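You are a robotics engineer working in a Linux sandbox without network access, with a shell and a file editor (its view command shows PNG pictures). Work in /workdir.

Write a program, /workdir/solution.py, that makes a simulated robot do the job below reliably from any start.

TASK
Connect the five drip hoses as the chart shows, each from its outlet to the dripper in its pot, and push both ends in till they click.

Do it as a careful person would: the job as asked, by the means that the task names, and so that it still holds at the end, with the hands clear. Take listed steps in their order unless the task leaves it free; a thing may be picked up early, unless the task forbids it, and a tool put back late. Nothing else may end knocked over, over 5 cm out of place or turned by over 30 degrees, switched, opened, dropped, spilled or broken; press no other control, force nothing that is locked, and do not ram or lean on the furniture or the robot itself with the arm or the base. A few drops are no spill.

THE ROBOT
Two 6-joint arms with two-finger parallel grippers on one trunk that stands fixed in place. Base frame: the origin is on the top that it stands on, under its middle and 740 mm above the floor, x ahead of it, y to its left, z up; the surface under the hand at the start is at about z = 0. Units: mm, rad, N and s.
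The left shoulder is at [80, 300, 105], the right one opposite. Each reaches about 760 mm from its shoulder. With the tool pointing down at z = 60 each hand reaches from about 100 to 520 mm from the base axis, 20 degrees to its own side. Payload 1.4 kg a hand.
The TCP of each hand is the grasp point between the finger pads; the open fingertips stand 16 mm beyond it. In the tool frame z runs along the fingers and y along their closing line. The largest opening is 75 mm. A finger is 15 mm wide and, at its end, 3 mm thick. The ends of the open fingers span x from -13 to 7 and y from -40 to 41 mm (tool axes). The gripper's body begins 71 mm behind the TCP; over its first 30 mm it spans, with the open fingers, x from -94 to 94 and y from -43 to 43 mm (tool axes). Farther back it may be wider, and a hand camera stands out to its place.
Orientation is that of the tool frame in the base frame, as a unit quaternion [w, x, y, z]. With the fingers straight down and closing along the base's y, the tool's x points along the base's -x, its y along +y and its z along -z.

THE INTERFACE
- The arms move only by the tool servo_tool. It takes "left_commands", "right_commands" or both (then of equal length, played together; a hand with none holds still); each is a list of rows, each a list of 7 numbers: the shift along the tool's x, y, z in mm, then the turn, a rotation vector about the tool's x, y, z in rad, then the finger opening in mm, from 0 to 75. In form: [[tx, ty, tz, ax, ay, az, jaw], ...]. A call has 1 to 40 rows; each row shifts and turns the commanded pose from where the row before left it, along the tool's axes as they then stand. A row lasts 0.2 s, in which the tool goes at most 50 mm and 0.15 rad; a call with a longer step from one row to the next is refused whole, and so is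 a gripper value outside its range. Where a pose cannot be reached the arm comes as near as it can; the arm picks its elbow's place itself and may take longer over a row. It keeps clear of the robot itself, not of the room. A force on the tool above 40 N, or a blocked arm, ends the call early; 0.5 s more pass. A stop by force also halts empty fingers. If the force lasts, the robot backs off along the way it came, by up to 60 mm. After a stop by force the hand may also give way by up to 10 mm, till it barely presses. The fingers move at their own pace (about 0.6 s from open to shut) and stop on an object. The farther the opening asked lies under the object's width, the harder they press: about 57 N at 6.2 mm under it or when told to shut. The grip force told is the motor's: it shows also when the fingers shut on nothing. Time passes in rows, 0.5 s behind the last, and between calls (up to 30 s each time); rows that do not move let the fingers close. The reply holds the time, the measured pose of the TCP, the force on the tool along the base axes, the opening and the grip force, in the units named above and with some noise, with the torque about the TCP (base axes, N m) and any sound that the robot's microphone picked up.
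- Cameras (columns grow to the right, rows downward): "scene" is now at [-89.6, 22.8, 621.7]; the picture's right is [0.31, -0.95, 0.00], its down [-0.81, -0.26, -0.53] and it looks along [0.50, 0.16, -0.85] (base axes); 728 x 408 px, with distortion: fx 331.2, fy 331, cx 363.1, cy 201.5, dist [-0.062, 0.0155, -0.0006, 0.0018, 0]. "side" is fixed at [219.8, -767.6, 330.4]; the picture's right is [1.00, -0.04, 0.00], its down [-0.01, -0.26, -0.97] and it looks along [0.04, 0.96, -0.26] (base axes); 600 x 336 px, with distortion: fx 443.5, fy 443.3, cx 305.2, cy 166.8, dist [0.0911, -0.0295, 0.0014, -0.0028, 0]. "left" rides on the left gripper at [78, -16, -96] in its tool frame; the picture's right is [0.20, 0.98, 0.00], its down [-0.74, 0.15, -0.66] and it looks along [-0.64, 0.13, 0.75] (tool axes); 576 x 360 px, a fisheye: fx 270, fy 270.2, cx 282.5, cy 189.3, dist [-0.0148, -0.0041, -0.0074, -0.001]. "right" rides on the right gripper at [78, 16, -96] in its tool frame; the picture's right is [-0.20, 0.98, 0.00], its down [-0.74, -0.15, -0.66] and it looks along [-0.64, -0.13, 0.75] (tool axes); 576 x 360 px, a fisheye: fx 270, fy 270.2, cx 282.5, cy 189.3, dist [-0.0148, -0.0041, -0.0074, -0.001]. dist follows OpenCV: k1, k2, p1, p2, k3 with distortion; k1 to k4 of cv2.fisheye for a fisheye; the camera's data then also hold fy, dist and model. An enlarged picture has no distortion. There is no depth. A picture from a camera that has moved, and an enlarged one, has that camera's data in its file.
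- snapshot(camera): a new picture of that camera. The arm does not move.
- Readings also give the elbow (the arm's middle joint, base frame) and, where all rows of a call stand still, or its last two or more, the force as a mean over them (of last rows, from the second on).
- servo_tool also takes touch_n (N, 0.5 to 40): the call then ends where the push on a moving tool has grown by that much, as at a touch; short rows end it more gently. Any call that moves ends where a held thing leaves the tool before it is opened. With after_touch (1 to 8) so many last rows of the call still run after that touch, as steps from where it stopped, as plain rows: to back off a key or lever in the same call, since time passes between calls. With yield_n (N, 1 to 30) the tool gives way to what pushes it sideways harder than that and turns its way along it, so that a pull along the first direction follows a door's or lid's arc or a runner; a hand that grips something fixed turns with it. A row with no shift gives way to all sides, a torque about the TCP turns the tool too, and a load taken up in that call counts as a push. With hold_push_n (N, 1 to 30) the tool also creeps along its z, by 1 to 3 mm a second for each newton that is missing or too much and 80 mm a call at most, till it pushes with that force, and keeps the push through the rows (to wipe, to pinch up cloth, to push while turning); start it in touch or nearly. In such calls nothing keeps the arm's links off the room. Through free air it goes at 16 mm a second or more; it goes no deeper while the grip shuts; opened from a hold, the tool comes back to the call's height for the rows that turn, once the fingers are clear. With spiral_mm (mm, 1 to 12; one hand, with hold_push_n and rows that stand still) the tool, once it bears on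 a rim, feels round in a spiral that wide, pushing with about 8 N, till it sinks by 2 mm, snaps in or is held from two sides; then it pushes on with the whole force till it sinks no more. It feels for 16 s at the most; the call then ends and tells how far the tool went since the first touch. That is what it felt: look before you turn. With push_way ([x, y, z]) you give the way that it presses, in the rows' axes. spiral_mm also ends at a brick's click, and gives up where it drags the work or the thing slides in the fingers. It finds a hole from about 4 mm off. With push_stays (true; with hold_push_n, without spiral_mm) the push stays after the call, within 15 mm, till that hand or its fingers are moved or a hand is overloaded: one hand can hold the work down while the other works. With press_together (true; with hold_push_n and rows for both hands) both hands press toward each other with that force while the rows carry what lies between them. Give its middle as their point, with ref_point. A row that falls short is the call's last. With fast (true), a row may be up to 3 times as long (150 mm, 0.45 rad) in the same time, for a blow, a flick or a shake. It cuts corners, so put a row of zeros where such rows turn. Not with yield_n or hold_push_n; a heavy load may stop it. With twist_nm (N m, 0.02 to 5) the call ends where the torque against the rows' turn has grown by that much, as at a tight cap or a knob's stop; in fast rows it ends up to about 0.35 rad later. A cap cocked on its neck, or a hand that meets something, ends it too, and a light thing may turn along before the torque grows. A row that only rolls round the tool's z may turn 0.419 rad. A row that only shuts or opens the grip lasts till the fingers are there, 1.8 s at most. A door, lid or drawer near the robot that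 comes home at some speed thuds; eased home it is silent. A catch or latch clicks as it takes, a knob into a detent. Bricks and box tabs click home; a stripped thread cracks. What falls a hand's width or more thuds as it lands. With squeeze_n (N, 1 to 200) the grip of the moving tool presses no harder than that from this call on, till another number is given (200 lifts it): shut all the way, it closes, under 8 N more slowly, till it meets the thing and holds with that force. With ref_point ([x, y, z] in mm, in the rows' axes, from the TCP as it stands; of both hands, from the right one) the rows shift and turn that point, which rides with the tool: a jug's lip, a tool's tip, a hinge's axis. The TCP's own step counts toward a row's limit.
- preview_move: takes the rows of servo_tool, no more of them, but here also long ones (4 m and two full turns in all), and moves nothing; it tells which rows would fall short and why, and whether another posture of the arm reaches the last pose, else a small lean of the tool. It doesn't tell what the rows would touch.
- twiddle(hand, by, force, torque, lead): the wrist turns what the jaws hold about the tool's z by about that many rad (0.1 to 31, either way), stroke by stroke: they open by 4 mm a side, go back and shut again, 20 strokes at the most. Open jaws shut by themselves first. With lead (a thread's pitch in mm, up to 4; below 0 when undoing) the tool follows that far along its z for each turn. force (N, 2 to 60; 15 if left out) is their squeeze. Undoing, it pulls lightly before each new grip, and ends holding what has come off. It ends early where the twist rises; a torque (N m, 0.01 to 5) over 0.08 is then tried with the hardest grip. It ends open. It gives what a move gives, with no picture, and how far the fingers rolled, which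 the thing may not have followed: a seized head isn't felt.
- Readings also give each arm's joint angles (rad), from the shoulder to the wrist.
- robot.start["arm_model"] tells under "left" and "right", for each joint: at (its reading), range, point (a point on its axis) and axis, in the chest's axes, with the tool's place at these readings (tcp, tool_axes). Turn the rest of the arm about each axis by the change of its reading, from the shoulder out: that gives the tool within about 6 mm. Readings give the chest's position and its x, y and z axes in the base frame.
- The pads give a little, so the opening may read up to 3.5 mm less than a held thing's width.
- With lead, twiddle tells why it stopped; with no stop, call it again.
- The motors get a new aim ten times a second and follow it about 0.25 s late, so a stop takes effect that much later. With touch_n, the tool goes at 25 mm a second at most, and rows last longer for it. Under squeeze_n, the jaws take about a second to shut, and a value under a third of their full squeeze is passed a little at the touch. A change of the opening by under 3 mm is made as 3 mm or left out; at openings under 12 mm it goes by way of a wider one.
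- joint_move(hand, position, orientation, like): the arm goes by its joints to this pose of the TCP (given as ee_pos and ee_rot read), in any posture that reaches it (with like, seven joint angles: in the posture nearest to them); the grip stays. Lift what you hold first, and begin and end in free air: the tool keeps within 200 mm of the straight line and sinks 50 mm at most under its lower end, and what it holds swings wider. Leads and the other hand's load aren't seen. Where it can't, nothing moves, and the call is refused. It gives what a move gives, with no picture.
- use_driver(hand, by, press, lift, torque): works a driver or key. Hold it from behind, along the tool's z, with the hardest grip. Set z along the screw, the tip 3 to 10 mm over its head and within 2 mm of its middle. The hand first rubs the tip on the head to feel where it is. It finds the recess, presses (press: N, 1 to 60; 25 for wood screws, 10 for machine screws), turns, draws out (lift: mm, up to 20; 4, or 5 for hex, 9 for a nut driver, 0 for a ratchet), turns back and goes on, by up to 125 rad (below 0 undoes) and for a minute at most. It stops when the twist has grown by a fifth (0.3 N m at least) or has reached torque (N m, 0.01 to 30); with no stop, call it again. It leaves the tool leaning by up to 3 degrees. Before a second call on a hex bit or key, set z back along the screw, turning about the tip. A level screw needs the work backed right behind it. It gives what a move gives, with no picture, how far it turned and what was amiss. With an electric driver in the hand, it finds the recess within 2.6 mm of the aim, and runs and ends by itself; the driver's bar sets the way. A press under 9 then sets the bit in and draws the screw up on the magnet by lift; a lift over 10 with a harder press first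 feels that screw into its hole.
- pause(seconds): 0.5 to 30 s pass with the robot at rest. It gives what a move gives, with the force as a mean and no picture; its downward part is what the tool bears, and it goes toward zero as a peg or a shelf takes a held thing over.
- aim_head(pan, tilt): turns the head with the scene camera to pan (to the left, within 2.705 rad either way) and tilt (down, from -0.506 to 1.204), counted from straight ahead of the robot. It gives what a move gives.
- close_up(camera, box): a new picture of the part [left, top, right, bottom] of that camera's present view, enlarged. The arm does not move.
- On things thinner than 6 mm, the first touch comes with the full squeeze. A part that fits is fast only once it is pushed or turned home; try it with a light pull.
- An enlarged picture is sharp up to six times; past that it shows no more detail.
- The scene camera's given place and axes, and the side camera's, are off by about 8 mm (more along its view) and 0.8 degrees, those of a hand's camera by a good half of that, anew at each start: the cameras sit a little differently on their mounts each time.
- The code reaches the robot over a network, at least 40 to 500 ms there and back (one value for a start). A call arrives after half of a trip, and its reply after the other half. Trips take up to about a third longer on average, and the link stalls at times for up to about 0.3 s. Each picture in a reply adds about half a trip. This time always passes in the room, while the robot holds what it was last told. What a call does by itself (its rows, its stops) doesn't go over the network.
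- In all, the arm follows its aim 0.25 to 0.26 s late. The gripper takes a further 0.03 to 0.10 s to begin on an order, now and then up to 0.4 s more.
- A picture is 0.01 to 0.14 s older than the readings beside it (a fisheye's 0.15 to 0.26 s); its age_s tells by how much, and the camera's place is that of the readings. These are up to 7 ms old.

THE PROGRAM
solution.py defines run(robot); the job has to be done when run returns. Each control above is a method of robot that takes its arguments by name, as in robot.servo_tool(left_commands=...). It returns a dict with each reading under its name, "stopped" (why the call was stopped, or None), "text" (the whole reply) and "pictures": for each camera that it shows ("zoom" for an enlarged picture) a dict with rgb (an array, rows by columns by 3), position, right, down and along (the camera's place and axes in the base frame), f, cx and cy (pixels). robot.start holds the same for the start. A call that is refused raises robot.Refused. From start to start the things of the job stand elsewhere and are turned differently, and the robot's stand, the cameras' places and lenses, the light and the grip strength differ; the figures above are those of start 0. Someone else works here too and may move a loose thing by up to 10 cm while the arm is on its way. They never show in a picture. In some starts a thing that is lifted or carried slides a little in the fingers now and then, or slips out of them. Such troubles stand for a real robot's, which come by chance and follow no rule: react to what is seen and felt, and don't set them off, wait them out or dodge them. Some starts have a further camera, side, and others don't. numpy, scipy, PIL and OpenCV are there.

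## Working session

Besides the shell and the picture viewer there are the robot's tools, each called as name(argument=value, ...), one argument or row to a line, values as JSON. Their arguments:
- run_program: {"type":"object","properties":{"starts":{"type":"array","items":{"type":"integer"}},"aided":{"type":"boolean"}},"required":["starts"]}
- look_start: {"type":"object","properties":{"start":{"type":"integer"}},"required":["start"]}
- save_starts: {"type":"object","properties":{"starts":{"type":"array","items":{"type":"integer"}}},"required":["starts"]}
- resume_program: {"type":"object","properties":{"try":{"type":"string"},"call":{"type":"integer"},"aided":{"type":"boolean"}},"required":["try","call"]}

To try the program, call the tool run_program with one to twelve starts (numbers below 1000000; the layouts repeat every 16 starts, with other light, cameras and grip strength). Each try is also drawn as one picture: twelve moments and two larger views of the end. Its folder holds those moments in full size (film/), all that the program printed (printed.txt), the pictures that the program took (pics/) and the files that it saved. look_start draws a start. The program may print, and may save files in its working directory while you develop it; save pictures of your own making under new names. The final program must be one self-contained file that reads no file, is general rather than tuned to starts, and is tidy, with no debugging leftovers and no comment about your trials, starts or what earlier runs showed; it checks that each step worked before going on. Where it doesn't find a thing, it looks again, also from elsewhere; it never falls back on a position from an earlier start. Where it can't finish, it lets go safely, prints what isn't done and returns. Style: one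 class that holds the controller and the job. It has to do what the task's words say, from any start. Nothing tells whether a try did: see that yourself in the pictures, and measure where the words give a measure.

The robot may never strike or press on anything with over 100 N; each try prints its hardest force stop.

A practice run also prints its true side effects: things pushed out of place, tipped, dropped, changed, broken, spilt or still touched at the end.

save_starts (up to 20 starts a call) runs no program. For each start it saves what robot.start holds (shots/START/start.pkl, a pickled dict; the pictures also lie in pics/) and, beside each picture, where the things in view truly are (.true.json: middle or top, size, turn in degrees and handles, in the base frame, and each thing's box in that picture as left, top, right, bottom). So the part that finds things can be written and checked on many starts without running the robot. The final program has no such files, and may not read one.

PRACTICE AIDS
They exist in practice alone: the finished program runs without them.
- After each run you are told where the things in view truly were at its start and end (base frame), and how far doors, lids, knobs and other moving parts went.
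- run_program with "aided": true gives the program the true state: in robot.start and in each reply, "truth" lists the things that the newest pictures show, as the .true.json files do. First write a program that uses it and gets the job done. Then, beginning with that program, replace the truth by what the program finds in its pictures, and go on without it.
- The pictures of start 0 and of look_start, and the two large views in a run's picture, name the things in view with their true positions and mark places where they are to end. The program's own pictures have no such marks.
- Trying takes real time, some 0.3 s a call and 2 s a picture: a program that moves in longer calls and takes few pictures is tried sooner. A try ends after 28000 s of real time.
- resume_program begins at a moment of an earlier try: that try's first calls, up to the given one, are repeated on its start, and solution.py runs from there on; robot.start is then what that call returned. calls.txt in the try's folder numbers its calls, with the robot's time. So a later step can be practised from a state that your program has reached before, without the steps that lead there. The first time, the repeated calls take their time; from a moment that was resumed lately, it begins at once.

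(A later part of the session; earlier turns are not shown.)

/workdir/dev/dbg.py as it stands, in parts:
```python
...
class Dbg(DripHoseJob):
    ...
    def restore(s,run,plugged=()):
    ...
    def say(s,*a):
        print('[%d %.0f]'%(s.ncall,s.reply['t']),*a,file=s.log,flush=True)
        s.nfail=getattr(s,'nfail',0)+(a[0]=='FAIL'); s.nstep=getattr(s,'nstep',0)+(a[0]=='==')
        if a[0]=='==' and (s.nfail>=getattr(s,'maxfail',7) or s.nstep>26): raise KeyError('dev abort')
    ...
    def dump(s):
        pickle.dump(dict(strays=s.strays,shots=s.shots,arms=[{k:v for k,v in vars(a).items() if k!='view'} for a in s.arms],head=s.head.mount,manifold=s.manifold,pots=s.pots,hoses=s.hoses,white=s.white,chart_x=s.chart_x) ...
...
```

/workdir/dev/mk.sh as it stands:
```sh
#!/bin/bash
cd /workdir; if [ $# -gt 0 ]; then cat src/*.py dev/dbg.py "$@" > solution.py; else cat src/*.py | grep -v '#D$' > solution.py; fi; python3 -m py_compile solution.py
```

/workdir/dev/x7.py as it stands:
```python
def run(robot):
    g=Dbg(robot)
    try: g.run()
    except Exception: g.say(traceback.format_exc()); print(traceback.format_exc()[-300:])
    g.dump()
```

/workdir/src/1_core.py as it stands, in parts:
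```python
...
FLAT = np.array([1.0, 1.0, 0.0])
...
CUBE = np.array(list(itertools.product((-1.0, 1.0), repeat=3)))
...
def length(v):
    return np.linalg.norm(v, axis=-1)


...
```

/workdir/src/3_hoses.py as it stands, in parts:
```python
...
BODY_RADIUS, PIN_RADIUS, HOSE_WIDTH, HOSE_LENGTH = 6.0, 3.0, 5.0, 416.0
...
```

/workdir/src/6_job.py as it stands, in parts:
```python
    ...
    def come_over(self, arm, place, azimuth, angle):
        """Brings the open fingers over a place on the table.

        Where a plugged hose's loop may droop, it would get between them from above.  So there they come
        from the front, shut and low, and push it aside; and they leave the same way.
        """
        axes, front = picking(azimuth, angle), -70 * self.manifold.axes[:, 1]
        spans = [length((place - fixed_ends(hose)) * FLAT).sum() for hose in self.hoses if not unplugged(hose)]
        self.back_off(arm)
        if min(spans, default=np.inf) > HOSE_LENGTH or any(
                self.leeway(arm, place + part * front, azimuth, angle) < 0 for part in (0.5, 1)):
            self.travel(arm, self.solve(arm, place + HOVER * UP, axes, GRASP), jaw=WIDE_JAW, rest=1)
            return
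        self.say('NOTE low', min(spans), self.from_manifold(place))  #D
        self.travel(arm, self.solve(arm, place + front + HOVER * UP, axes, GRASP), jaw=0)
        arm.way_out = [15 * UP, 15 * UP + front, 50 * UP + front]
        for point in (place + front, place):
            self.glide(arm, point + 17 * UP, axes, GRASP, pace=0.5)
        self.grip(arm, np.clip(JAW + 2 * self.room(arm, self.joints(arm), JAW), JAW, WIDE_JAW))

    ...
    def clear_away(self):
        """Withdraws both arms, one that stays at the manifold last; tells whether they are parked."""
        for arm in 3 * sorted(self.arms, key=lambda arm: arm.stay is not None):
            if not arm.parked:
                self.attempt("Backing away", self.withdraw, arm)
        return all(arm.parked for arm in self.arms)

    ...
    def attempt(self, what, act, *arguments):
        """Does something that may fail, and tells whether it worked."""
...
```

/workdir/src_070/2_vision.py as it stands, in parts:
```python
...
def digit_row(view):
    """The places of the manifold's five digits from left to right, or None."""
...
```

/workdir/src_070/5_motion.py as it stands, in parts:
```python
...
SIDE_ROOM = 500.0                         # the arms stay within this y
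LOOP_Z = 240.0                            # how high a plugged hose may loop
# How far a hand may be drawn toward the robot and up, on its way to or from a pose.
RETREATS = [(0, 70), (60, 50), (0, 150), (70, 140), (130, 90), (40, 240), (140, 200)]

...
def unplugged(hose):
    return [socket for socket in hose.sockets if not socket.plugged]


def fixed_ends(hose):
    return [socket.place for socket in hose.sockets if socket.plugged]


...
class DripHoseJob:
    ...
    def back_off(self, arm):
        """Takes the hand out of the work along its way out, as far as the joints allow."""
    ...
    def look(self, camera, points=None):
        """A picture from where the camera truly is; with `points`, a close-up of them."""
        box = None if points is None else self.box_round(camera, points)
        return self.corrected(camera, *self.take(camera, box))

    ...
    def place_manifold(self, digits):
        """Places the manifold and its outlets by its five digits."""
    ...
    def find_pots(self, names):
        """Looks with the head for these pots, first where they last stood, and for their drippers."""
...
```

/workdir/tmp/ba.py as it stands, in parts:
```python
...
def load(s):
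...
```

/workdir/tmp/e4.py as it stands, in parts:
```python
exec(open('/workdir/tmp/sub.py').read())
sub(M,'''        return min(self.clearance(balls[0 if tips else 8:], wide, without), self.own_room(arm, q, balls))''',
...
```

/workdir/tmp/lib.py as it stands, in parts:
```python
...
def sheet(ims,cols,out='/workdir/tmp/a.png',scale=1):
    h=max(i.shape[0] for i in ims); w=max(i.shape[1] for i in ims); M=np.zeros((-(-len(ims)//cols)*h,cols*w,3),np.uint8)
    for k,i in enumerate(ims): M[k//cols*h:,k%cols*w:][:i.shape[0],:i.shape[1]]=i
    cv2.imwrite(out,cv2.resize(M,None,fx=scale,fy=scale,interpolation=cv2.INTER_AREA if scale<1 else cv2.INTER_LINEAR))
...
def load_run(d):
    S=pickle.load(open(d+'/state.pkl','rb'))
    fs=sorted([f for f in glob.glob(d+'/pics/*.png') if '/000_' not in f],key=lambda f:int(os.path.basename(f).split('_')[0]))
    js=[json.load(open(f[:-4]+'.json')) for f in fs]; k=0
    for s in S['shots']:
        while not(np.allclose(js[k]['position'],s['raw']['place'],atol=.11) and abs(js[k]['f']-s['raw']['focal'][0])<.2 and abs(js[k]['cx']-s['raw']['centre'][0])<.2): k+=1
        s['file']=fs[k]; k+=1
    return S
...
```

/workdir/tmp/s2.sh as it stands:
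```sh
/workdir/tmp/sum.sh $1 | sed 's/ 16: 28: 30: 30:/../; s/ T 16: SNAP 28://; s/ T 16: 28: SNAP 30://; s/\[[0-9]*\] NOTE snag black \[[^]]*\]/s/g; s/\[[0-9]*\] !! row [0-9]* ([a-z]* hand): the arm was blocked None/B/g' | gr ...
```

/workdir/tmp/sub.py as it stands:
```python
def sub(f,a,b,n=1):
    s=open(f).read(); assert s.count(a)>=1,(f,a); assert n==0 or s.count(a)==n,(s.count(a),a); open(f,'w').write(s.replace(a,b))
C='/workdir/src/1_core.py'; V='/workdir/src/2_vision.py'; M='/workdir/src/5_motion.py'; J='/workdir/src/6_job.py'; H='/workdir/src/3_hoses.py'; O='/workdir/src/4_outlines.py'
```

```bash
cd /workdir; python3 - <<'E'
exec(open('/workdir/tmp/lib.py').read())
import re
rows=[];nr=0
for r in sorted(glob.glob('runs/05[78]_*')+glob.glob('runs/06[0-35]_*')+glob.glob('runs/070_*')):
    try: S=pickle.load(open(r+'/state.pkl','rb'))
    except Exception as e: continue
    if not S['manifold']: continue
    nr+=1; done=set(); m=S['manifold']; H={h.colour:h for h in S['hoses']}
    for l in open(r+'/log.txt'):
        x=re.match(r'\[(\d+) \d+\] == (\w+) (\w+) (PLUG|MOVE) (.*)',l)
        if not x: continue
        p=re.search(r'\[([^\]]*)\]',x[5])
        if p and done-{x[2]}:
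            P=np.array(p[1].split(),float); u=(P-m.place)@m.axes
            rows.append((u[0],u[1],min(sum(length((P-s.place)*FLAT) for s in H[c].sockets) for c in done-{x[2]})))
        if 'pot' in x[5]: done.add(x[2])
R=np.array(rows)
for t in (300,330,350,370,416): k=R[:,2]<t; print(t,k.sum()/nr,np.percentile(R[k,1],[0,10,50]),np.percentile(abs(R[k,0]),[50,90,100]))
E
python3 - <<'E'
exec(open('/workdir/tmp/sub.py').read())
sub(M,'''LOOP_Z = 240.0                            # how high a plugged hose may loop
''','''LOOP_Z = 240.0                            # how high a plugged hose may loop
LOOP_SPAN = 355.0                         # the longest way between its ends by a place that it may droop over
''')
sub(J,'''        spans = [length((place - fixed_ends(hose)) * FLAT).sum() for hose in self.hoses if not unplugged(hose)]
        self.back_off(arm)
        if min(spans, default=np.inf) > HOSE_LENGTH or any(
''','''        spans = [length((place - fixed_ends(hose)) * FLAT).sum()
                 for hose in self.hoses if not unplugged(hose)]
        self.back_off(arm)
        if min(spans, default=np.inf) > LOOP_SPAN or any(
''')
E
cat > dev/x9.py <<'E'
def run(robot):
    g=Dbg(robot)
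    try:
        g.restore('070_start418',[f'outlet {i}' for i in range(1,6)]+[f'the {c} pot' for c in ('red','yellow','blue','purple')])
        g.place_manifold(digit_row(g.look(g.head,g.manifold.place+(110,220,0)*CUBE))) if digit_row(g.look(g.head,g.manifold.place+(110,220,0)*CUBE)) is not None else g.say('NOTE nodigits')
        for p in g.pots.values(): p.dripper.taken=False
        g.find_pots(list(g.pots))
        for p in g.pots.values(): p.dripper.taken=p.dripper.plugged
        old=g.check_grip
        def cg(arm):
            t=g.tag; g.tag='grip'; g.look(arm); g.look(g.head,g.manifold.place+(0,0,70)+(150,300,70)*CUBE); g.tag=t; old(arm)
        g.check_grip=cg
        g.attempt('Connecting',g.connect_all); g.clear_away(); g.tag='end'; g.look(g.head,g.manifold.place+(60,0,70)+(130,300,70)*CUBE)
    except Exception: g.say(traceback.format_exc()); print(traceback.format_exc()[-300:])
    g.dump()
E
dev/mk.sh dev/x9.py; sed -n '705,712p' runs/070_start418/calls.txt | cut -c1-120; grep -n "manifold" runs/070_start418/log.txt | head -3; grep "digits" runs/070_start418/log.txt | head -30 | tr '\n' ' '
```

```text
300 1.1454545454545455 [-99.36 -91.17 -59.74] [159.63 213.71 241.52]
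330 1.690909090909091 [-123.53  -98.48  -72.7 ] [159.63 222.67 247.9 ]
350 2.090909090909091 [-129.42 -109.    -74.47] [158.39 228.38 274.81]
370 2.690909090909091 [-146.91 -124.45  -80.07] [155.43 229.36 284.73]
416 3.9272727272727272 [-169.38 -141.14  -82.77] [161.47 242.88 303.1 ]
705 1165.2 s servo_tool
706 1166.1 s joint_move
707 1166.3 s close_up
708 1166.7 s close_up
709 1167.0 s close_up
710 1167.3 s close_up
711 1173.8 s servo_tool
712 1174.0 s snapshot
1:[52 101] adjust 7.4s head [ 2.  -1.7  1.3] [-0.7 -0.1 -0.3] manifold [323.4  82.3   0. ]
[58 110] digits [-0.  0.  0.] [83 153] digits [-0.1 -0.   0. ] [115 203] digits [  3.9 -12.1   0. ] [162 273] digits [  0.6 -11.3   0. ] [185 314] digits [-0. -0.  0.] [227 380] digits [ 1.  -0.2  0. ] [250 418] digits [-0.1  0.   0. ] [293 486] digits [-0.1  0.   0. ] [321 528] digits [-0.1  0.   0. ] [362 593] digits [-0.2  0.   0. ] [401 660] digits [-0.2 -0.   0. ] [424 696] digits [-0.2  0.   0. ] [451 738] digits [-0.2  0.   0. ] [486 799] digits [-0.2  0.   0. ] [532 880] digits [-0.2  0.   0. ] [571 944] digits [-0.4 -0.   0. ] [595 987] digits [-0.4 -0.   0. ] [633 1045] digits False [644 1064] digits False [671 1107] digits False [708 1166] digits False [733 1203] digits False [769 1248] digits False 
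```

resume_program(
  try="070_start418",
  call=706,
  aided=true,
)

```text
start 418: the program ran to its end; ended at 1280 s after 98 calls; force stops 0; side effects: none; picture: runs/072_start418/film.png
truly, at the start (base frame, mm): green drip hose middle [273.0, -61.0, 3.0]; green hose connector middle [276.0, 165.0, 6.0], turned -173.0 degrees; green hose connector middle [289.0, -287.0, 6.0], turned -174.0 degrees; black drip hose middle [292.0, 36.0, 3.0]; black hose connector middle [256.0, 257.0, 6.0], turned -177.0 degrees; black hose connector middle [328.0, -186.0, 6.0], turned -172.0 degrees; white drip hose middle [229.0, -59.0, 3.0]; white hose connector middle [200.0, 164.0, 6.0], turned -174.0 degrees; white hose connector middle [248.0, -283.0, 6.0], turned -172.0 degrees; brown drip hose middle [232.0, 95.0, 4.0]; brown hose connector middle [252.0, 320.0, 6.0], turned 174.0 degrees; brown hose connector middle [201.0, -128.0, 6.0], turned 177.0 degrees; grey drip hose middle [120.0, 84.0, 3.0]; grey hose connector middle [183.0, 301.0, 6.0], turned 163.0 degrees; grey hose connector middle [57.0, -134.0, 6.0], turned 163.0 degrees; red orchid pot middle [388.0, 339.0, 74.0], turned -90.0 degrees
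truly, at the end (base frame, mm): green drip hose middle [416.0, 60.0, 114.0]; green hose connector middle [336.0, 156.0, 53.0], turned -46.0 degrees; green hose connector middle [393.0, 73.0, 107.0], turned 168.0 degrees; black drip hose middle [381.0, 183.0, 121.0]; black hose connector middle [368.0, 339.0, 107.0], turned -11.0 degrees; black hose connector middle [334.0, 107.0, 53.0], turned 144.0 degrees; white drip hose middle [337.0, -49.0, 82.0]; white hose connector middle [399.0, -178.0, 107.0], turned 10.0 degrees; white hose connector middle [331.0, 56.0, 53.0], turned -170.0 degrees; brown drip hose middle [419.0, 95.0, 165.0]; brown hose connector middle [406.0, 208.0, 107.0], turned -9.0 degrees; brown hose connector middle [330.0, 7.0, 53.0], turned -170.0 degrees; grey drip hose middle [368.0, -90.0, 75.0]; grey hose connector middle [385.0, -56.0, 107.0], turned -125.0 degrees; grey hose connector middle [327.0, -43.0, 53.0], turned -169.0 degrees; red orchid pot middle [388.0, 339.0, 74.0], turned -90.0 degrees
```

```bash
cd /workdir; cut -c1-150 runs/072_start418/log.txt | grep -v "push\|pin \|socket\|ring" | head -40; python3 - <<'E'
exec(open('/workdir/tmp/lib.py').read())
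S=load_run('runs/072_start418'); ims=[]
for s in S['shots']:
    if s['tag'] in('pick','grip','end'):
        im=cv2.imread(s['file']); im=im if s['cam']=='scene' else im[::-1,::-1].copy(); im=cv2.resize(im,(576,360)); cv2.putText(im,'%d %s'%(s['n'],s['tag']),(3,14),0,.5,(0,255,255),1); ims.append(im)
print(len(ims)); sheet(ims[:5]+ims[-1:],3)
E
```

```text
[5 1167] NOTE nodigits
[12 1167] digits False
[14 1167] green 0 []
[14 1167] black 0 []
[14 1167] white 0 []
[14 1167] brown 0 []
[14 1167] grey 0 [(266, -12, 109, 0.93, 6)]
[14 1167] == grey left MOVE [266.8 -12.3   6. ] 12.0 [110.  114.5   6. ] 144
[14 1167] NOTE low 306.2502714653697 [ 72.2 -58.3   6. ]
[19 1184] seen [1.6 2.  0. ] -1.4 1.03 clutter 16.0
[27 1191] down off [-2.4  1.8 -8. ] w 23.7 F [-0.7, 2.0, 1.1]
[28 1193] shut 57.5 off [-2.7  1.9 -7.8] w 10.8 F [-0.9, 1.9, 0.7]
[43 1215] digits False
[45 1215] green 0 []
[45 1215] black 0 []
[45 1215] white 0 []
[45 1215] brown 0 []
[45 1215] grey 0 [(115, 121, 143, 1.07, 0)]
[46 1215] == grey right PLUG the orange pot [115.6 121.2   6. ] 10
[48 1224] seen [-0.3  0.8  0. ] 0.5 0.89 clutter 0.0
[53 1230] down off [-0.8 -1.5 -2.7] w 24.2 F [-1.7, -2.2, 0.9]
[54 1232] shut 58.1 off [-1.  -1.4 -2.8] w 11.0 F [-0.1, -1.1, 2.2]
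[74 1249] lowered off [-0.4 -0.  -1.3] w 11.0 F [-0.9, -0.6, 2.7]
[76 1256] worked off [-0.7  0.3 -4.5] w 11.0 F [0.8, -0.6, -0.4]
[78 1259] pivoted off [-2.8 -0.3 -1.1] w 26.0 F [-4.2, -2.9, -2.2]
[79 1259] tilt 
[82 1264] !! servo_tool None snap
15
```

View /workdir/tmp/a.png

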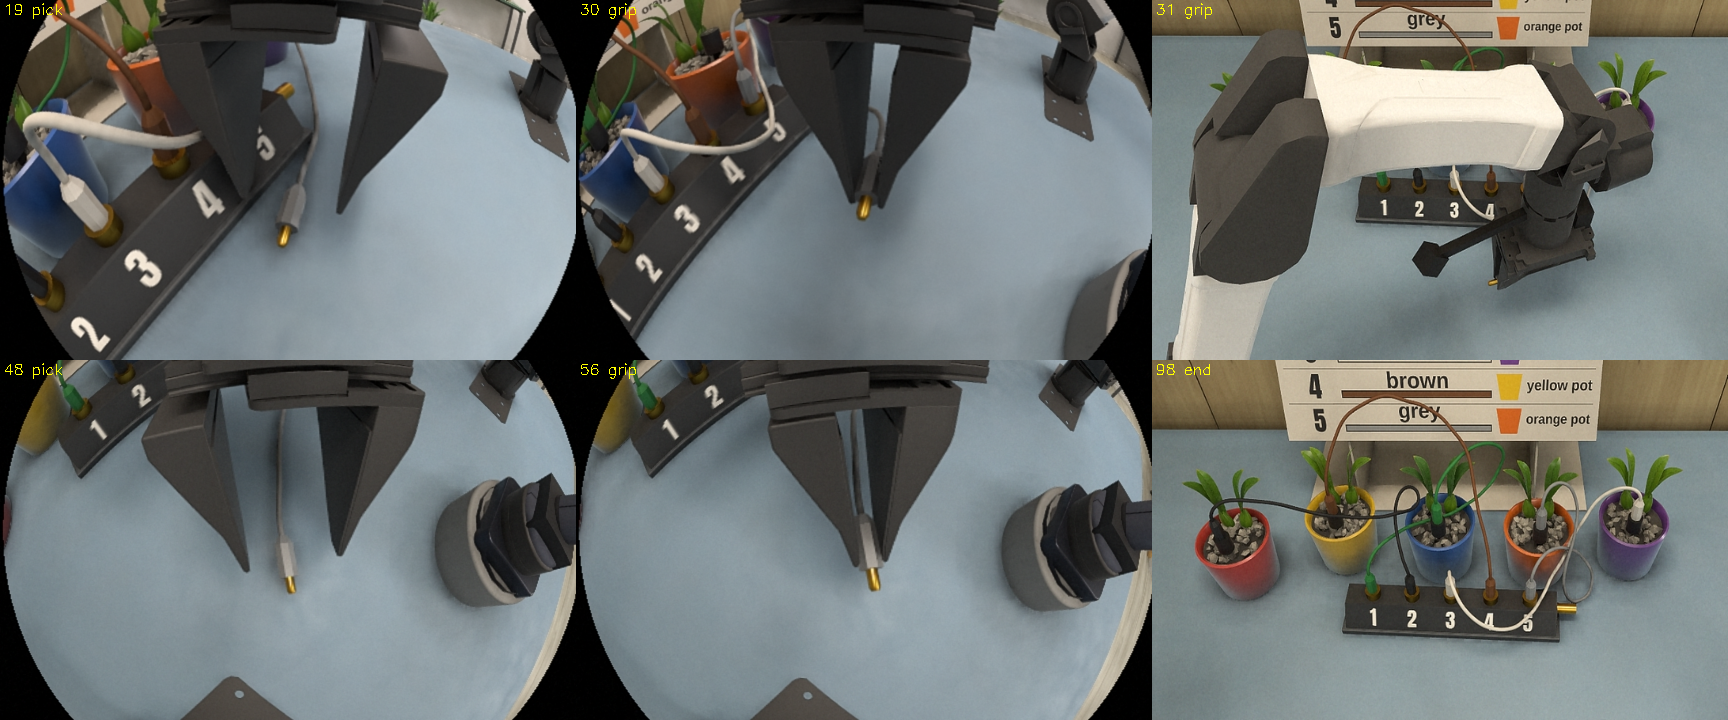

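```bash
cd /workdir; dev/mk.sh dev/x7.py
```

```text
(no output)
```

run_program(
  starts=[450,466,482,449,453,454,452,463],
)

```text
start 450: the program ran to its end; ended at 1096 s after 679 calls; force stops 0; side effects: none; picture: runs/073_start450/film.png
truly, at the start (base frame, mm): green drip hose middle [273.0, -61.0, 3.0]; green hose connector middle [276.0, 165.0, 6.0], turned -173.0 degrees; green hose connector middle [289.0, -287.0, 6.0], turned -174.0 degrees; black drip hose middle [292.0, 36.0, 3.0]; black hose connector middle [256.0, 257.0, 6.0], turned -177.0 degrees; black hose connector middle [328.0, -186.0, 6.0], turned -172.0 degrees; white drip hose middle [229.0, -59.0, 3.0]; white hose connector middle [200.0, 164.0, 6.0], turned -174.0 degrees; white hose connector middle [248.0, -283.0, 6.0], turned -172.0 degrees; brown drip hose middle [232.0, 95.0, 4.0]; brown hose connector middle [252.0, 320.0, 6.0], turned 174.0 degrees; brown hose connector middle [201.0, -128.0, 6.0], turned 177.0 degrees; grey drip hose middle [120.0, 84.0, 3.0]; grey hose connector middle [183.0, 301.0, 6.0], turned 163.0 degrees; grey hose connector middle [57.0, -134.0, 6.0], turned 163.0 degrees; red orchid pot middle [388.0, 339.0, 74.0], turned -90.0 degrees
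truly, at the end (base frame, mm): green drip hose middle [358.0, 53.0, 88.0]; green hose connector middle [328.0, 171.0, 53.0], turned -1.0 degrees; green hose connector middle [391.0, 75.0, 108.0], turned 125.0 degrees; black drip hose middle [342.0, 191.0, 83.0]; black hose connector middle [367.0, 337.0, 107.0], turned -143.0 degrees; black hose connector middle [327.0, 121.0, 53.0], turned 144.0 degrees; white drip hose middle [412.0, -41.0, 153.0]; white hose connector middle [325.0, 71.0, 53.0], turned -11.0 degrees; white hose connector middle [397.0, -178.0, 108.0], turned -170.0 degrees; brown drip hose middle [428.0, 122.0, 126.0]; brown hose connector middle [406.0, 208.0, 108.0], turned -8.0 degrees; brown hose connector middle [324.0, 21.0, 53.0], turned -170.0 degrees; grey drip hose middle [353.0, -28.0, 90.0]; grey hose connector middle [385.0, -56.0, 107.0], turned -124.0 degrees; grey hose connector middle [323.0, -29.0, 53.0], turned -169.0 degrees; red orchid pot middle [387.0, 338.0, 74.0], turned -90.0 degrees

start 466: the program ran to its end; ended at 1234 s after 827 calls; force stops 0; side effects: none; picture: runs/073_start466/film.png
truly, at the start (base frame, mm): green drip hose middle [273.0, -61.0, 3.0]; green hose connector middle [276.0, 165.0, 6.0], turned -173.0 degrees; green hose connector middle [289.0, -287.0, 6.0], turned -174.0 degrees; black drip hose middle [292.0, 36.0, 3.0]; black hose connector middle [256.0, 257.0, 6.0], turned -177.0 degrees; black hose connector middle [328.0, -186.0, 6.0], turned -172.0 degrees; white drip hose middle [229.0, -59.0, 3.0]; white hose connector middle [200.0, 164.0, 6.0], turned -174.0 degrees; white hose connector middle [248.0, -283.0, 6.0], turned -172.0 degrees; brown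 drip hose middle [232.0, 95.0, 4.0]; brown hose connector middle [252.0, 320.0, 6.0], turned 174.0 degrees; brown hose connector middle [201.0, -128.0, 6.0], turned 177.0 degrees; grey drip hose middle [120.0, 84.0, 3.0]; grey hose connector middle [183.0, 301.0, 6.0], turned 163.0 degrees; grey hose connector middle [57.0, -134.0, 6.0], turned 163.0 degrees; red orchid pot middle [387.0, 339.0, 74.0], turned -90.0 degrees
truly, at the end (base frame, mm): green drip hose middle [437.0, 137.0, 126.0]; green hose connector middle [330.0, 168.0, 53.0], turned 0.0 degrees; green hose connector middle [393.0, 73.0, 107.0], turned 169.0 degrees; black drip hose middle [350.0, 200.0, 77.0]; black hose connector middle [367.0, 339.0, 107.0], turned -144.0 degrees; black hose connector middle [328.0, 118.0, 53.0], turned 100.0 degrees; white drip hose middle [394.0, -71.0, 136.0]; white hose connector middle [326.0, 67.0, 53.0], turned -10.0 degrees; white hose connector middle [397.0, -178.0, 107.0], turned -171.0 degrees; brown drip hose middle [431.0, 103.0, 147.0]; brown hose connector middle [325.0, 18.0, 53.0], turned -10.0 degrees; brown hose connector middle [407.0, 209.0, 107.0], turned 170.0 degrees; grey drip hose middle [425.0, -75.0, 124.0]; grey hose connector middle [323.0, -32.0, 53.0], turned -11.0 degrees; grey hose connector middle [384.0, -56.0, 107.0], turned -135.0 degrees; red orchid pot middle [388.0, 339.0, 74.0], turned -90.0 degrees
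The green hose: something lies against it.

start 482: the program ran to its end; ended at 1097 s after 676 calls; force stops 0; side effects: none; picture: runs/073_start482/film.png
truly, at the start (base frame, mm): green drip hose middle [273.0, -61.0, 3.0]; green hose connector middle [276.0, 165.0, 6.0], turned -173.0 degrees; green hose connector middle [289.0, -287.0, 6.0], turned -174.0 degrees; black drip hose middle [292.0, 36.0, 3.0]; black hose connector middle [256.0, 257.0, 6.0], turned -177.0 degrees; black hose connector middle [328.0, -186.0, 6.0], turned -172.0 degrees; white drip hose middle [229.0, -59.0, 3.0]; white hose connector middle [200.0, 164.0, 6.0], turned -174.0 degrees; white hose connector middle [248.0, -283.0, 6.0], turned -172.0 degrees; brown drip hose middle [232.0, 95.0, 4.0]; brown hose connector middle [252.0, 320.0, 6.0], turned 174.0 degrees; brown hose connector middle [201.0, -128.0, 6.0], turned 177.0 degrees; grey drip hose middle [120.0, 84.0, 3.0]; grey hose connector middle [183.0, 301.0, 6.0], turned 163.0 degrees; grey hose connector middle [57.0, -134.0, 6.0], turned 163.0 degrees; red orchid pot middle [388.0, 339.0, 74.0], turned -90.0 degrees
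truly, at the end (base frame, mm): green drip hose middle [425.0, 85.0, 112.0]; green hose connector middle [329.0, 169.0, 53.0], turned 0.0 degrees; green hose connector middle [406.0, 95.0, 107.0], turned 179.0 degrees; black drip hose middle [414.0, 194.0, 128.0]; black hose connector middle [328.0, 119.0, 54.0], turned -10.0 degrees; black hose connector middle [368.0, 338.0, 107.0], turned 169.0 degrees; white drip hose middle [419.0, -45.0, 147.0]; white hose connector middle [326.0, 69.0, 53.0], turned -10.0 degrees; white hose connector middle [398.0, -178.0, 107.0], turned -171.0 degrees; brown drip hose middle [427.0, 90.0, 149.0]; brown hose connector middle [407.0, 210.0, 107.0], turned -9.0 degrees; brown hose connector middle [325.0, 19.0, 53.0], turned -170.0 degrees; grey drip hose middle [357.0, -33.0, 87.0]; grey hose connector middle [383.0, -57.0, 107.0], turned -125.0 degrees; grey hose connector middle [323.0, -31.0, 53.0], turned -168.0 degrees; red orchid pot middle [388.0, 339.0, 74.0], turned -90.0 degrees

start 449: the program ran to its end; ended at 935 s after 535 calls; force stops 0; side effects: none; picture: runs/073_start449/film.png
truly, at the start (base frame, mm): green drip hose middle [296.0, -71.0, 3.0]; green hose connector middle [284.0, 155.0, 6.0], turned -178.0 degrees; green hose connector middle [307.0, -297.0, 6.0], turned -178.0 degrees; black drip hose middle [379.0, -10.0, 6.0]; black hose connector middle [405.0, 208.0, 6.0], turned 175.0 degrees; black hose connector middle [369.0, -221.0, 7.0], turned -39.0 degrees; white drip hose middle [263.0, 47.0, 3.0]; white hose connector middle [232.0, 271.0, 6.0], turned -173.0 degrees; white hose connector middle [283.0, -179.0, 6.0], turned 178.0 degrees; brown drip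 hose middle [343.0, -79.0, 3.0]; brown hose connector middle [323.0, 146.0, 6.0], turned -178.0 degrees; brown hose connector middle [363.0, -305.0, 6.0], turned 176.0 degrees; grey drip hose middle [199.0, -7.0, 3.0]; grey hose connector middle [140.0, 211.0, 6.0], turned -165.0 degrees; grey hose connector middle [258.0, -226.0, 6.0], turned -165.0 degrees; red orchid pot middle [489.0, 232.0, 74.0], turned -72.0 degrees
truly, at the end (base frame, mm): green drip hose middle [538.0, 36.0, 134.0]; green hose connector middle [433.0, 83.0, 53.0], turned -11.0 degrees; green hose connector middle [493.0, -28.0, 107.0], turned -170.0 degrees; black drip hose middle [518.0, 127.0, 149.0]; black hose connector middle [470.0, 226.0, 107.0], turned -11.0 degrees; black hose connector middle [432.0, 33.0, 53.0], turned -125.0 degrees; white drip hose middle [517.0, -141.0, 132.0]; white hose connector middle [430.0, -17.0, 53.0], turned -11.0 degrees; white hose connector middle [488.0, -279.0, 107.0], turned -170.0 degrees; brown drip hose middle [518.0, 41.0, 88.0]; brown hose connector middle [428.0, -67.0, 54.0], turned -11.0 degrees; brown hose connector middle [504.0, 100.0, 107.0], turned 169.0 degrees; grey drip hose middle [525.0, -90.0, 135.0]; grey hose connector middle [427.0, -117.0, 53.0], turned 35.0 degrees; grey hose connector middle [496.0, -150.0, 107.0], turned -170.0 degrees

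start 453: the program ran to its end; ended at 896 s after 547 calls; force stops 0; side effects: none; picture: runs/073_start453/film.png
truly, at the start (base frame, mm): green drip hose middle [331.0, -76.0, 3.0]; green hose connector middle [293.0, 147.0, 6.0], turned -89.0 degrees; green hose connector middle [369.0, -299.0, 6.0], turned -169.0 degrees; black drip hose middle [343.0, 46.0, 3.0]; black hose connector middle [352.0, 272.0, 6.0], turned 179.0 degrees; black hose connector middle [333.0, -180.0, 6.0], turned -168.0 degrees; white drip hose middle [172.0, -40.0, 3.0]; white hose connector middle [146.0, 185.0, 6.0], turned -174.0 degrees; white hose connector middle [198.0, -265.0, 6.0], turned -174.0 degrees; brown drip hose middle [290.0, 28.0, 3.0]; brown hose connector middle [319.0, 253.0, 6.0], turned 172.0 degrees; brown hose connector middle [261.0, -196.0, 6.0], turned 172.0 degrees; grey drip hose middle [246.0, -145.0, 3.0]; grey hose connector middle [225.0, 80.0, 6.0], turned -175.0 degrees; grey hose connector middle [267.0, -371.0, 6.0], turned -176.0 degrees; purple orchid pot middle [459.0, -275.0, 74.0], turned -100.0 degrees
truly, at the end (base frame, mm): green drip hose middle [538.0, 27.0, 145.0]; green hose connector middle [434.0, 60.0, 53.0], turned -10.0 degrees; green hose connector middle [496.0, -25.0, 108.0], turned -169.0 degrees; black drip hose middle [510.0, 126.0, 139.0]; black hose connector middle [452.0, 220.0, 107.0], turned 80.0 degrees; black hose connector middle [434.0, 10.0, 54.0], turned -169.0 degrees; white drip hose middle [487.0, -155.0, 165.0]; white hose connector middle [434.0, -40.0, 53.0], turned -10.0 degrees; white hose connector middle [439.0, -272.0, 107.0], turned -169.0 degrees; brown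 drip hose middle [519.0, -25.0, 166.0]; brown hose connector middle [501.0, 90.0, 107.0], turned -55.0 degrees; brown hose connector middle [433.0, -90.0, 53.0], turned -170.0 degrees; grey drip hose middle [496.0, -74.0, 122.0]; grey hose connector middle [498.0, -150.0, 107.0], turned 11.0 degrees; grey hose connector middle [433.0, -140.0, 53.0], turned -170.0 degrees; purple orchid pot middle [459.0, -275.0, 74.0], turned -100.0 degrees

start 454: the program ran to its end; ended at 820 s after 525 calls; force stops 1, the hardest at 40 N; side effects: none; picture: runs/073_start454/film.png
truly, at the start (base frame, mm): green drip hose middle [331.0, -106.0, 4.0]; green hose connector middle [294.0, 116.0, 6.0], turned -180.0 degrees; green hose connector middle [367.0, -329.0, 6.0], turned -176.0 degrees; black drip hose middle [343.0, -16.0, 4.0]; black hose connector middle [374.0, 207.0, 6.0], turned 166.0 degrees; black hose connector middle [343.0, -236.0, 6.0], turned -150.0 degrees; white drip hose middle [164.0, -77.0, 3.0]; white hose connector middle [136.0, 148.0, 6.0], turned -173.0 degrees; white hose connector middle [193.0, -301.0, 6.0], turned -173.0 degrees; brown drip hose middle [331.0, 42.0, 3.0]; brown hose connector middle [349.0, 268.0, 6.0], turned 173.0 degrees; brown hose connector middle [311.0, -183.0, 6.0], turned 169.0 degrees; grey drip hose middle [234.0, -55.0, 3.0]; grey hose connector middle [236.0, 172.0, 6.0], turned 179.0 degrees; grey hose connector middle [232.0, -281.0, 6.0], turned 179.0 degrees; red orchid pot middle [458.0, 259.0, 74.0], turned -65.0 degrees
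truly, at the end (base frame, mm): green drip hose middle [494.0, 100.0, 138.0]; green hose connector middle [492.0, -2.0, 108.0], turned -61.0 degrees; green hose connector middle [419.0, 79.0, 53.0], turned -170.0 degrees; black drip hose middle [494.0, 153.0, 134.0]; black hose connector middle [439.0, 251.0, 107.0], turned -176.0 degrees; black hose connector middle [422.0, 29.0, 53.0], turned -170.0 degrees; white drip hose middle [494.0, -162.0, 126.0]; white hose connector middle [424.0, -21.0, 53.0], turned -9.0 degrees; white hose connector middle [449.0, -288.0, 107.0], turned -170.0 degrees; brown drip hose middle [527.0, -1.0, 148.0]; brown hose connector middle [503.0, 111.0, 107.0], turned -10.0 degrees; brown hose connector middle [426.0, -71.0, 53.0], turned -169.0 degrees; grey drip hose middle [538.0, -129.0, 130.0]; grey hose connector middle [429.0, -121.0, 53.0], turned -30.0 degrees; grey hose connector middle [497.0, -169.0, 107.0], turned 145.0 degrees; purple orchid pot middle [469.0, -292.0, 74.0], turned -101.0 degrees

start 452: the program ran to its end; ended at 823 s after 555 calls; force stops 0; side effects: none; picture: runs/073_start452/film.png
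truly, at the start (base frame, mm): green drip hose middle [323.0, -127.0, 3.0]; green hose connector middle [289.0, 97.0, 6.0], turned -171.0 degrees; green hose connector middle [359.0, -351.0, 6.0], turned -171.0 degrees; black drip hose middle [351.0, 43.0, 3.0]; black hose connector middle [359.0, 269.0, 6.0], turned 175.0 degrees; black hose connector middle [340.0, -184.0, 6.0], turned -1.0 degrees; white drip hose middle [223.0, -110.0, 4.0]; white hose connector middle [182.0, 110.0, 6.0], turned -160.0 degrees; white hose connector middle [250.0, -334.0, 6.0], turned -168.0 degrees; brown drip hose middle [368.0, -42.0, 3.0]; brown hose connector middle [373.0, 185.0, 6.0], turned 177.0 degrees; brown hose connector middle [370.0, -268.0, 6.0], turned 180.0 degrees; grey drip hose middle [201.0, 35.0, 3.0]; grey hose connector middle [265.0, 252.0, 6.0], turned 164.0 degrees; grey hose connector middle [142.0, -183.0, 6.0], turned 163.0 degrees; red orchid pot middle [466.0, 254.0, 74.0], turned -68.0 degrees
truly, at the end (base frame, mm): green drip hose middle [535.0, 40.0, 128.0]; green hose connector middle [422.0, 85.0, 53.0], turned 12.0 degrees; green hose connector middle [497.0, -32.0, 107.0], turned 145.0 degrees; black drip hose middle [496.0, 155.0, 142.0]; black hose connector middle [447.0, 246.0, 107.0], turned -10.0 degrees; black hose connector middle [424.0, 35.0, 53.0], turned -169.0 degrees; white drip hose middle [500.0, -149.0, 141.0]; white hose connector middle [426.0, -15.0, 53.0], turned -11.0 degrees; white hose connector middle [455.0, -274.0, 107.0], turned -170.0 degrees; brown drip hose middle [525.0, 20.0, 152.0]; brown hose connector middle [499.0, 94.0, 107.0], turned -11.0 degrees; brown hose connector middle [427.0, -65.0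, 53.0], turned -170.0 degrees; grey drip hose middle [482.0, -194.0, 155.0]; grey hose connector middle [497.0, -150.0, 107.0], turned 11.0 degrees; grey hose connector middle [429.0, -115.0, 53.0], turned -170.0 degrees; red orchid pot middle [466.0, 254.0, 74.0], turned -68.0 degrees

start 463: the program ran to its end; ended at 891 s after 598 calls; force stops 0; side effects: none; picture: runs/073_start463/film.png
truly, at the start (base frame, mm): green drip hose middle [311.0, 114.0, 3.0]; green hose connector middle [338.0, 339.0, 6.0], turned 173.0 degrees; green hose connector middle [285.0, -111.0, 6.0], turned 173.0 degrees; black drip hose middle [360.0, 6.0, 3.0]; black hose connector middle [346.0, 233.0, 6.0], turned -177.0 degrees; black hose connector middle [375.0, -220.0, 6.0], turned -180.0 degrees; white drip hose middle [168.0, 33.0, 3.0]; white hose connector middle [208.0, 257.0, 6.0], turned 169.0 degrees; white hose connector middle [128.0, -190.0, 6.0], turned 169.0 degrees; brown drip hose middle [374.0, 63.0, 3.0]; brown hose connector middle [388.0, 289.0, 6.0], turned 178.0 degrees; brown hose connector middle [363.0, -163.0, 6.0], turned -101.0 degrees; grey drip hose middle [268.0, 100.0, 3.0]; grey hose connector middle [286.0, 326.0, 6.0], turned 175.0 degrees; grey hose connector middle [249.0, -125.0, 6.0], turned 175.0 degrees; purple orchid pot middle [460.0, -236.0, 74.0], turned -103.0 degrees
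truly, at the end (base frame, mm): green drip hose middle [512.0, 37.0, 120.0]; green hose connector middle [418.0, 135.0, 53.0], turned -10.0 degrees; green hose connector middle [497.0, 31.0, 107.0], turned 169.0 degrees; black drip hose middle [524.0, 187.0, 120.0]; black hose connector middle [418.0, 85.0, 53.0], turned -10.0 degrees; black hose connector middle [499.0, 285.0, 108.0], turned 170.0 degrees; white drip hose middle [489.0, -82.0, 111.0]; white hose connector middle [417.0, 35.0, 53.0], turned 54.0 degrees; white hose connector middle [441.0, -232.0, 107.0], turned -169.0 degrees; brown drip hose middle [440.0, 40.0, 86.0]; brown hose connector middle [416.0, -15.0, 53.0], turned -10.0 degrees; brown hose connector middle [498.0, 167.0, 107.0], turned 169.0 degrees; grey drip hose middle [453.0, -92.0, 82.0]; grey hose connector middle [415.0, -65.0, 53.0], turned -11.0 degrees; grey hose connector middle [494.0, -99.0, 107.0], turned -170.0 degrees
The brown hose: something lies against it.
```

```bash
cd /workdir; tmp/s2.sh 073 | cut -c1-230 | grep -v "PLUG" | head -130
```

```text
## 073_start449
s
[62] brown L o4 [311 149] -10 | w-3.1 s
[98] brown R MOVE [ 354 -297] 12 [140 -80] -153 | s
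[121] brown L yellow [140 -85] -10 | w-4.3 s
[154] green L o1 [272 158] -10 | w-4.3 s
[192] green R blue [ 305 -260] 10 | w-3. s
[228] white L o3 [221 274] -10 | w-4.5 s
[268] white R purple [ 274 -180] 10 | w-4.3 s
[304] grey L MOVE [147 135] 5 [190 24] 109 | s
[328] grey L o5 [165 104] -10 | w-3. s
[365] grey R orange [ 250 -255] 10 | w-4.6 s
[400] black L MOVE [348 45] 5 [160 39] -42 | [409] NOTE low 241.0580125330256 [-55.1 -72. 6. ]
[450] black R o2 [ 337 -172] 10 | [450] NOTE low 255.1562548864812 [163.3 -76.3 6. ] w-2.5
end 534 934 ring 0.21
## 073_start450
s
[60] green L MOVE [266 91] 5 [130 -5] 46 | s
[85] black R MOVE [ 313 -124] 5 [ 235 -185] 57 |
[131] green L MOVE [224 78] 12 [155 99] 108 |
[189] brown L yellow [248 318] -10 | w-4.3 T 16: 28: 30: SNAP 30:
[271] green R MOVE [ 250 -110] 5 [145 -5] -69 |
[297] green R MOVE [188 -85] 12 [125 -50] -155 |
[320] green L blue [121 -55] -10 | w-4.1 T 16: 28: 30: SNAP 30:
[361] white L o3 [196 161] -10 | [361] NOTE low 345.22530614203214 [ -87.1 -127. 6. ] w-2.8 T.. SNAP 32:
[476] black L MOVE [265 203] 12 [215 369] 91 | [476] NOTE low 250.08333110727338 [-131.5 -59.4 6. ]
[541] grey R MOVE [105 39] 5 [ 280 -230] 149 |
[610] grey L MOVE [266 -7] 12 [110 99] 149 | [610] NOTE low 315.83658147609844 [ 79.5 -52.5 6. ]
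end 678 1092 ring 0.26
## 073_start452
[139] grey R o5 [ 141 -183] 10 | w-2.9 T.. SNAP 32:
[181] grey L MOVE [283 213] 12 [215 69] 139 |
[241] green L MOVE [286 96] 12 [185 24] 137 |
[302] green R MOVE [ 367 -190] 5 [235 -95] -64 | [302] NOTE low 229.83501733939846 [173. -61.3 6. ]
[403] brown L MOVE [370 173] 12 [215 144] 135 | [403] NOTE low 344.9687635214074 [-189.9 -48. 6. ]
[469] black R o2 [ 336 -182] 10 | [469] NOTE low 274.4955664735371 [164.3 -91.7 6. ] w-4.6
end 554 822 ring 0.26
## 073_start453
[62] grey L MOVE [231 76] 12 [230 39] 141 |
[166] black R MOVE [340 -60] 5 [175 -5] -42 | [166] NOTE low 317.84706556924846 [ 16.3 -96.6 6. ]
[196] green L MOVE [311 50] 5 [220 -50] 63 |
[329] black L MOVE [341 241] 12 [260 234] 128 |
end 546 892 ring 0.34
## 073_start454
[102] white R purple [ 189 -300] 10 | w-3.6 T.. 32: 33: [139] !! row 6 (right hand): the force on the tool passed its limit at 40 N (the readings are from after the stop) s 34:
[147] grey L o5 [232 168] -30 | B w-2.8
[222] black R MOVE [ 319 -200] 5 [ 205 -140] -39 | [222] NOTE low 310.9276731852085 [ 174.8 -105.1 6. ] [228] NOTE low 311.1389862066701 [ 185.3 -100.6 6. ]
[257] black R o2 [ 219 -164] 10 | w-3.1 T.. SNAP 32:
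[295] black L MOVE [346 185] 12 [260 264] 124 |
[395] green R blue [298 102] 30 | w-2.2 w-3.6
[434] brown R o4 [ 303 -182] 10 | [434] NOTE low 327.90695076681186 [ 156.3 -120.1 6. ] w-3. T.. SNAP 32:
[477] brown L yellow [344 258] -10 | [477] NOTE low 335.0557238507738 [-282.8 -62.7 6. ] B w-1.6 B w-3.2 
end 524 818 ring 0.37
## 073_start463
[62] green L o1 [345 339] -10 | w-2.9 T.. 32: 33: 34: SNAP 35:
[105] green R MOVE [ 291 -107] 12 [200 -50] -141 |
[201] white R MOVE [290 28] 5 [ 220 -110] 85 |
[226] white R MOVE [223 -48] 12 [ 185 -140] 161 |
[325] grey R MOVE [ 253 -106] 12 [140 -80] -177 |
[384] brown R MOVE [ 369 -163] 12 [200 -80] -141 | [384] NOTE low 260.80678713472844 [197.9 -51.3 6. ]
[447] brown L yellow [203 -85] -10 | [449] FAIL The brown hose something lies against it
[456] brown R MOVE [203 -86] 12 [140 -65] -147 |
end 597 889 ring 0.38
## 073_start466
s
[60] green L MOVE [266 100] 5 [250 -20] 83 | s
[83] black R MOVE [ 313 -116] 5 [ 235 -185] 59 |
[129] grey R MOVE [104 39] 5 [235 69] -135 |
[153] grey L o5 [174 300] -10 | w-3. T.. 32: SNAP 33:
[205] grey L orange [110 -65] 0 | w0.6 w-5.5
[247] green L MOVE [259 47] 12 [125 84] 113 | [247] NOTE low 259.6566570650624 [ 22.8 -61.2 6. ]
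[275] black L MOVE [258 194] 12 [185 234] 100 |
[298] black R MOVE [ 259 -198] 12 [ 170 -185] -90 |
[362] black L red [186 241] -10 | w-4.6 T.. 32: SNAP 33:
[403] brown R MOVE [204 -80] 5 [175 39] -80 | [403] NOTE low 309.3659726919825 [ 152.7 -113.1 6. ] [416] NOTE pinch 1.0 57.4
[434] green L o1 [124 86] 0 | [436] FAIL The green hose something lies against it
[443] green L MOVE [124 86] 12 [245 99] 74 |
[466] green L o1 [240 102] 0 | w-2.9 T.. 32: 33: SNAP 34:
[512] green R MOVE [ 290 -170] 12 [140 -65] -152 | [512] NOTE low 292.68112781368643 [239.9 -23.8 6. ]
[540] green L blue [145 -67] -10 | w0.1 w-4.3
[590] brown L MOVE [246 321] 12 [200 324] 86 | [590] NOTE low 340.72196311034446 [-250.7 -82.6 6. ]
[616] brown L o4 [180 329] -10 | w-0.5 w-3.5 T.. 32: SNAP 33:
[670] brown R MOVE [170 -18] 12 [110 -80] -155 |
[732] white L o3 [194 166] -10 | [732] NOTE low 350.9690534818986 [ -94.3 -129.7 6. ] w-2.9 T.. 32: 33: 34: 35: SNAP 35:
end 826 1232 ring 0.31
## 073_start482
s
[62] green L MOVE [266 99] 5 [130 -5] 48 | s
[86] black R MOVE [ 315 -136] 5 [ 235 -200] 58 |
[132] black L o2 [254 197] -10 | w-3.2 T.. 32: 33: 34: 35: 35: 35: 35: 35: SNAP 35:
[179] black R MOVE [ 208 -232] 12 [140 -65] -158 |
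[237] green L MOVE [218 71] 12 [245 129] 71 |
[260] green L o1 [238 135] 0 | [260] NOTE low 331.27105164265316 [-63.9 -84.9 6. ] w-4.5 T.. SNAP 32:
[309] green R MOVE [ 275 -169] 12 [125 -50] -155 |
[406] brown L yellow [247 320] -10 | w-3. T.. 32: SNAP 33:
[450] white L o3 [195 165] -10 | [450] NOTE low 351.61703426724637 [ -92.3 -128.8 6. ] w-3. T.. 32: 33: 34: 35: SNAP 35:
[506] white R purple [ 241 -264] 10 | w-3.5 T.. 32: SNAP 33:
[546] grey R MOVE [104 39] 5 [ 280 -230] 149 |
[605] grey L MOVE [270 -8] 12 [110 84] 151 | [605] NOTE low 307.6343938826926 [ 79.1 -48.5 6. ]
end 675 1094 ring 0.26
```

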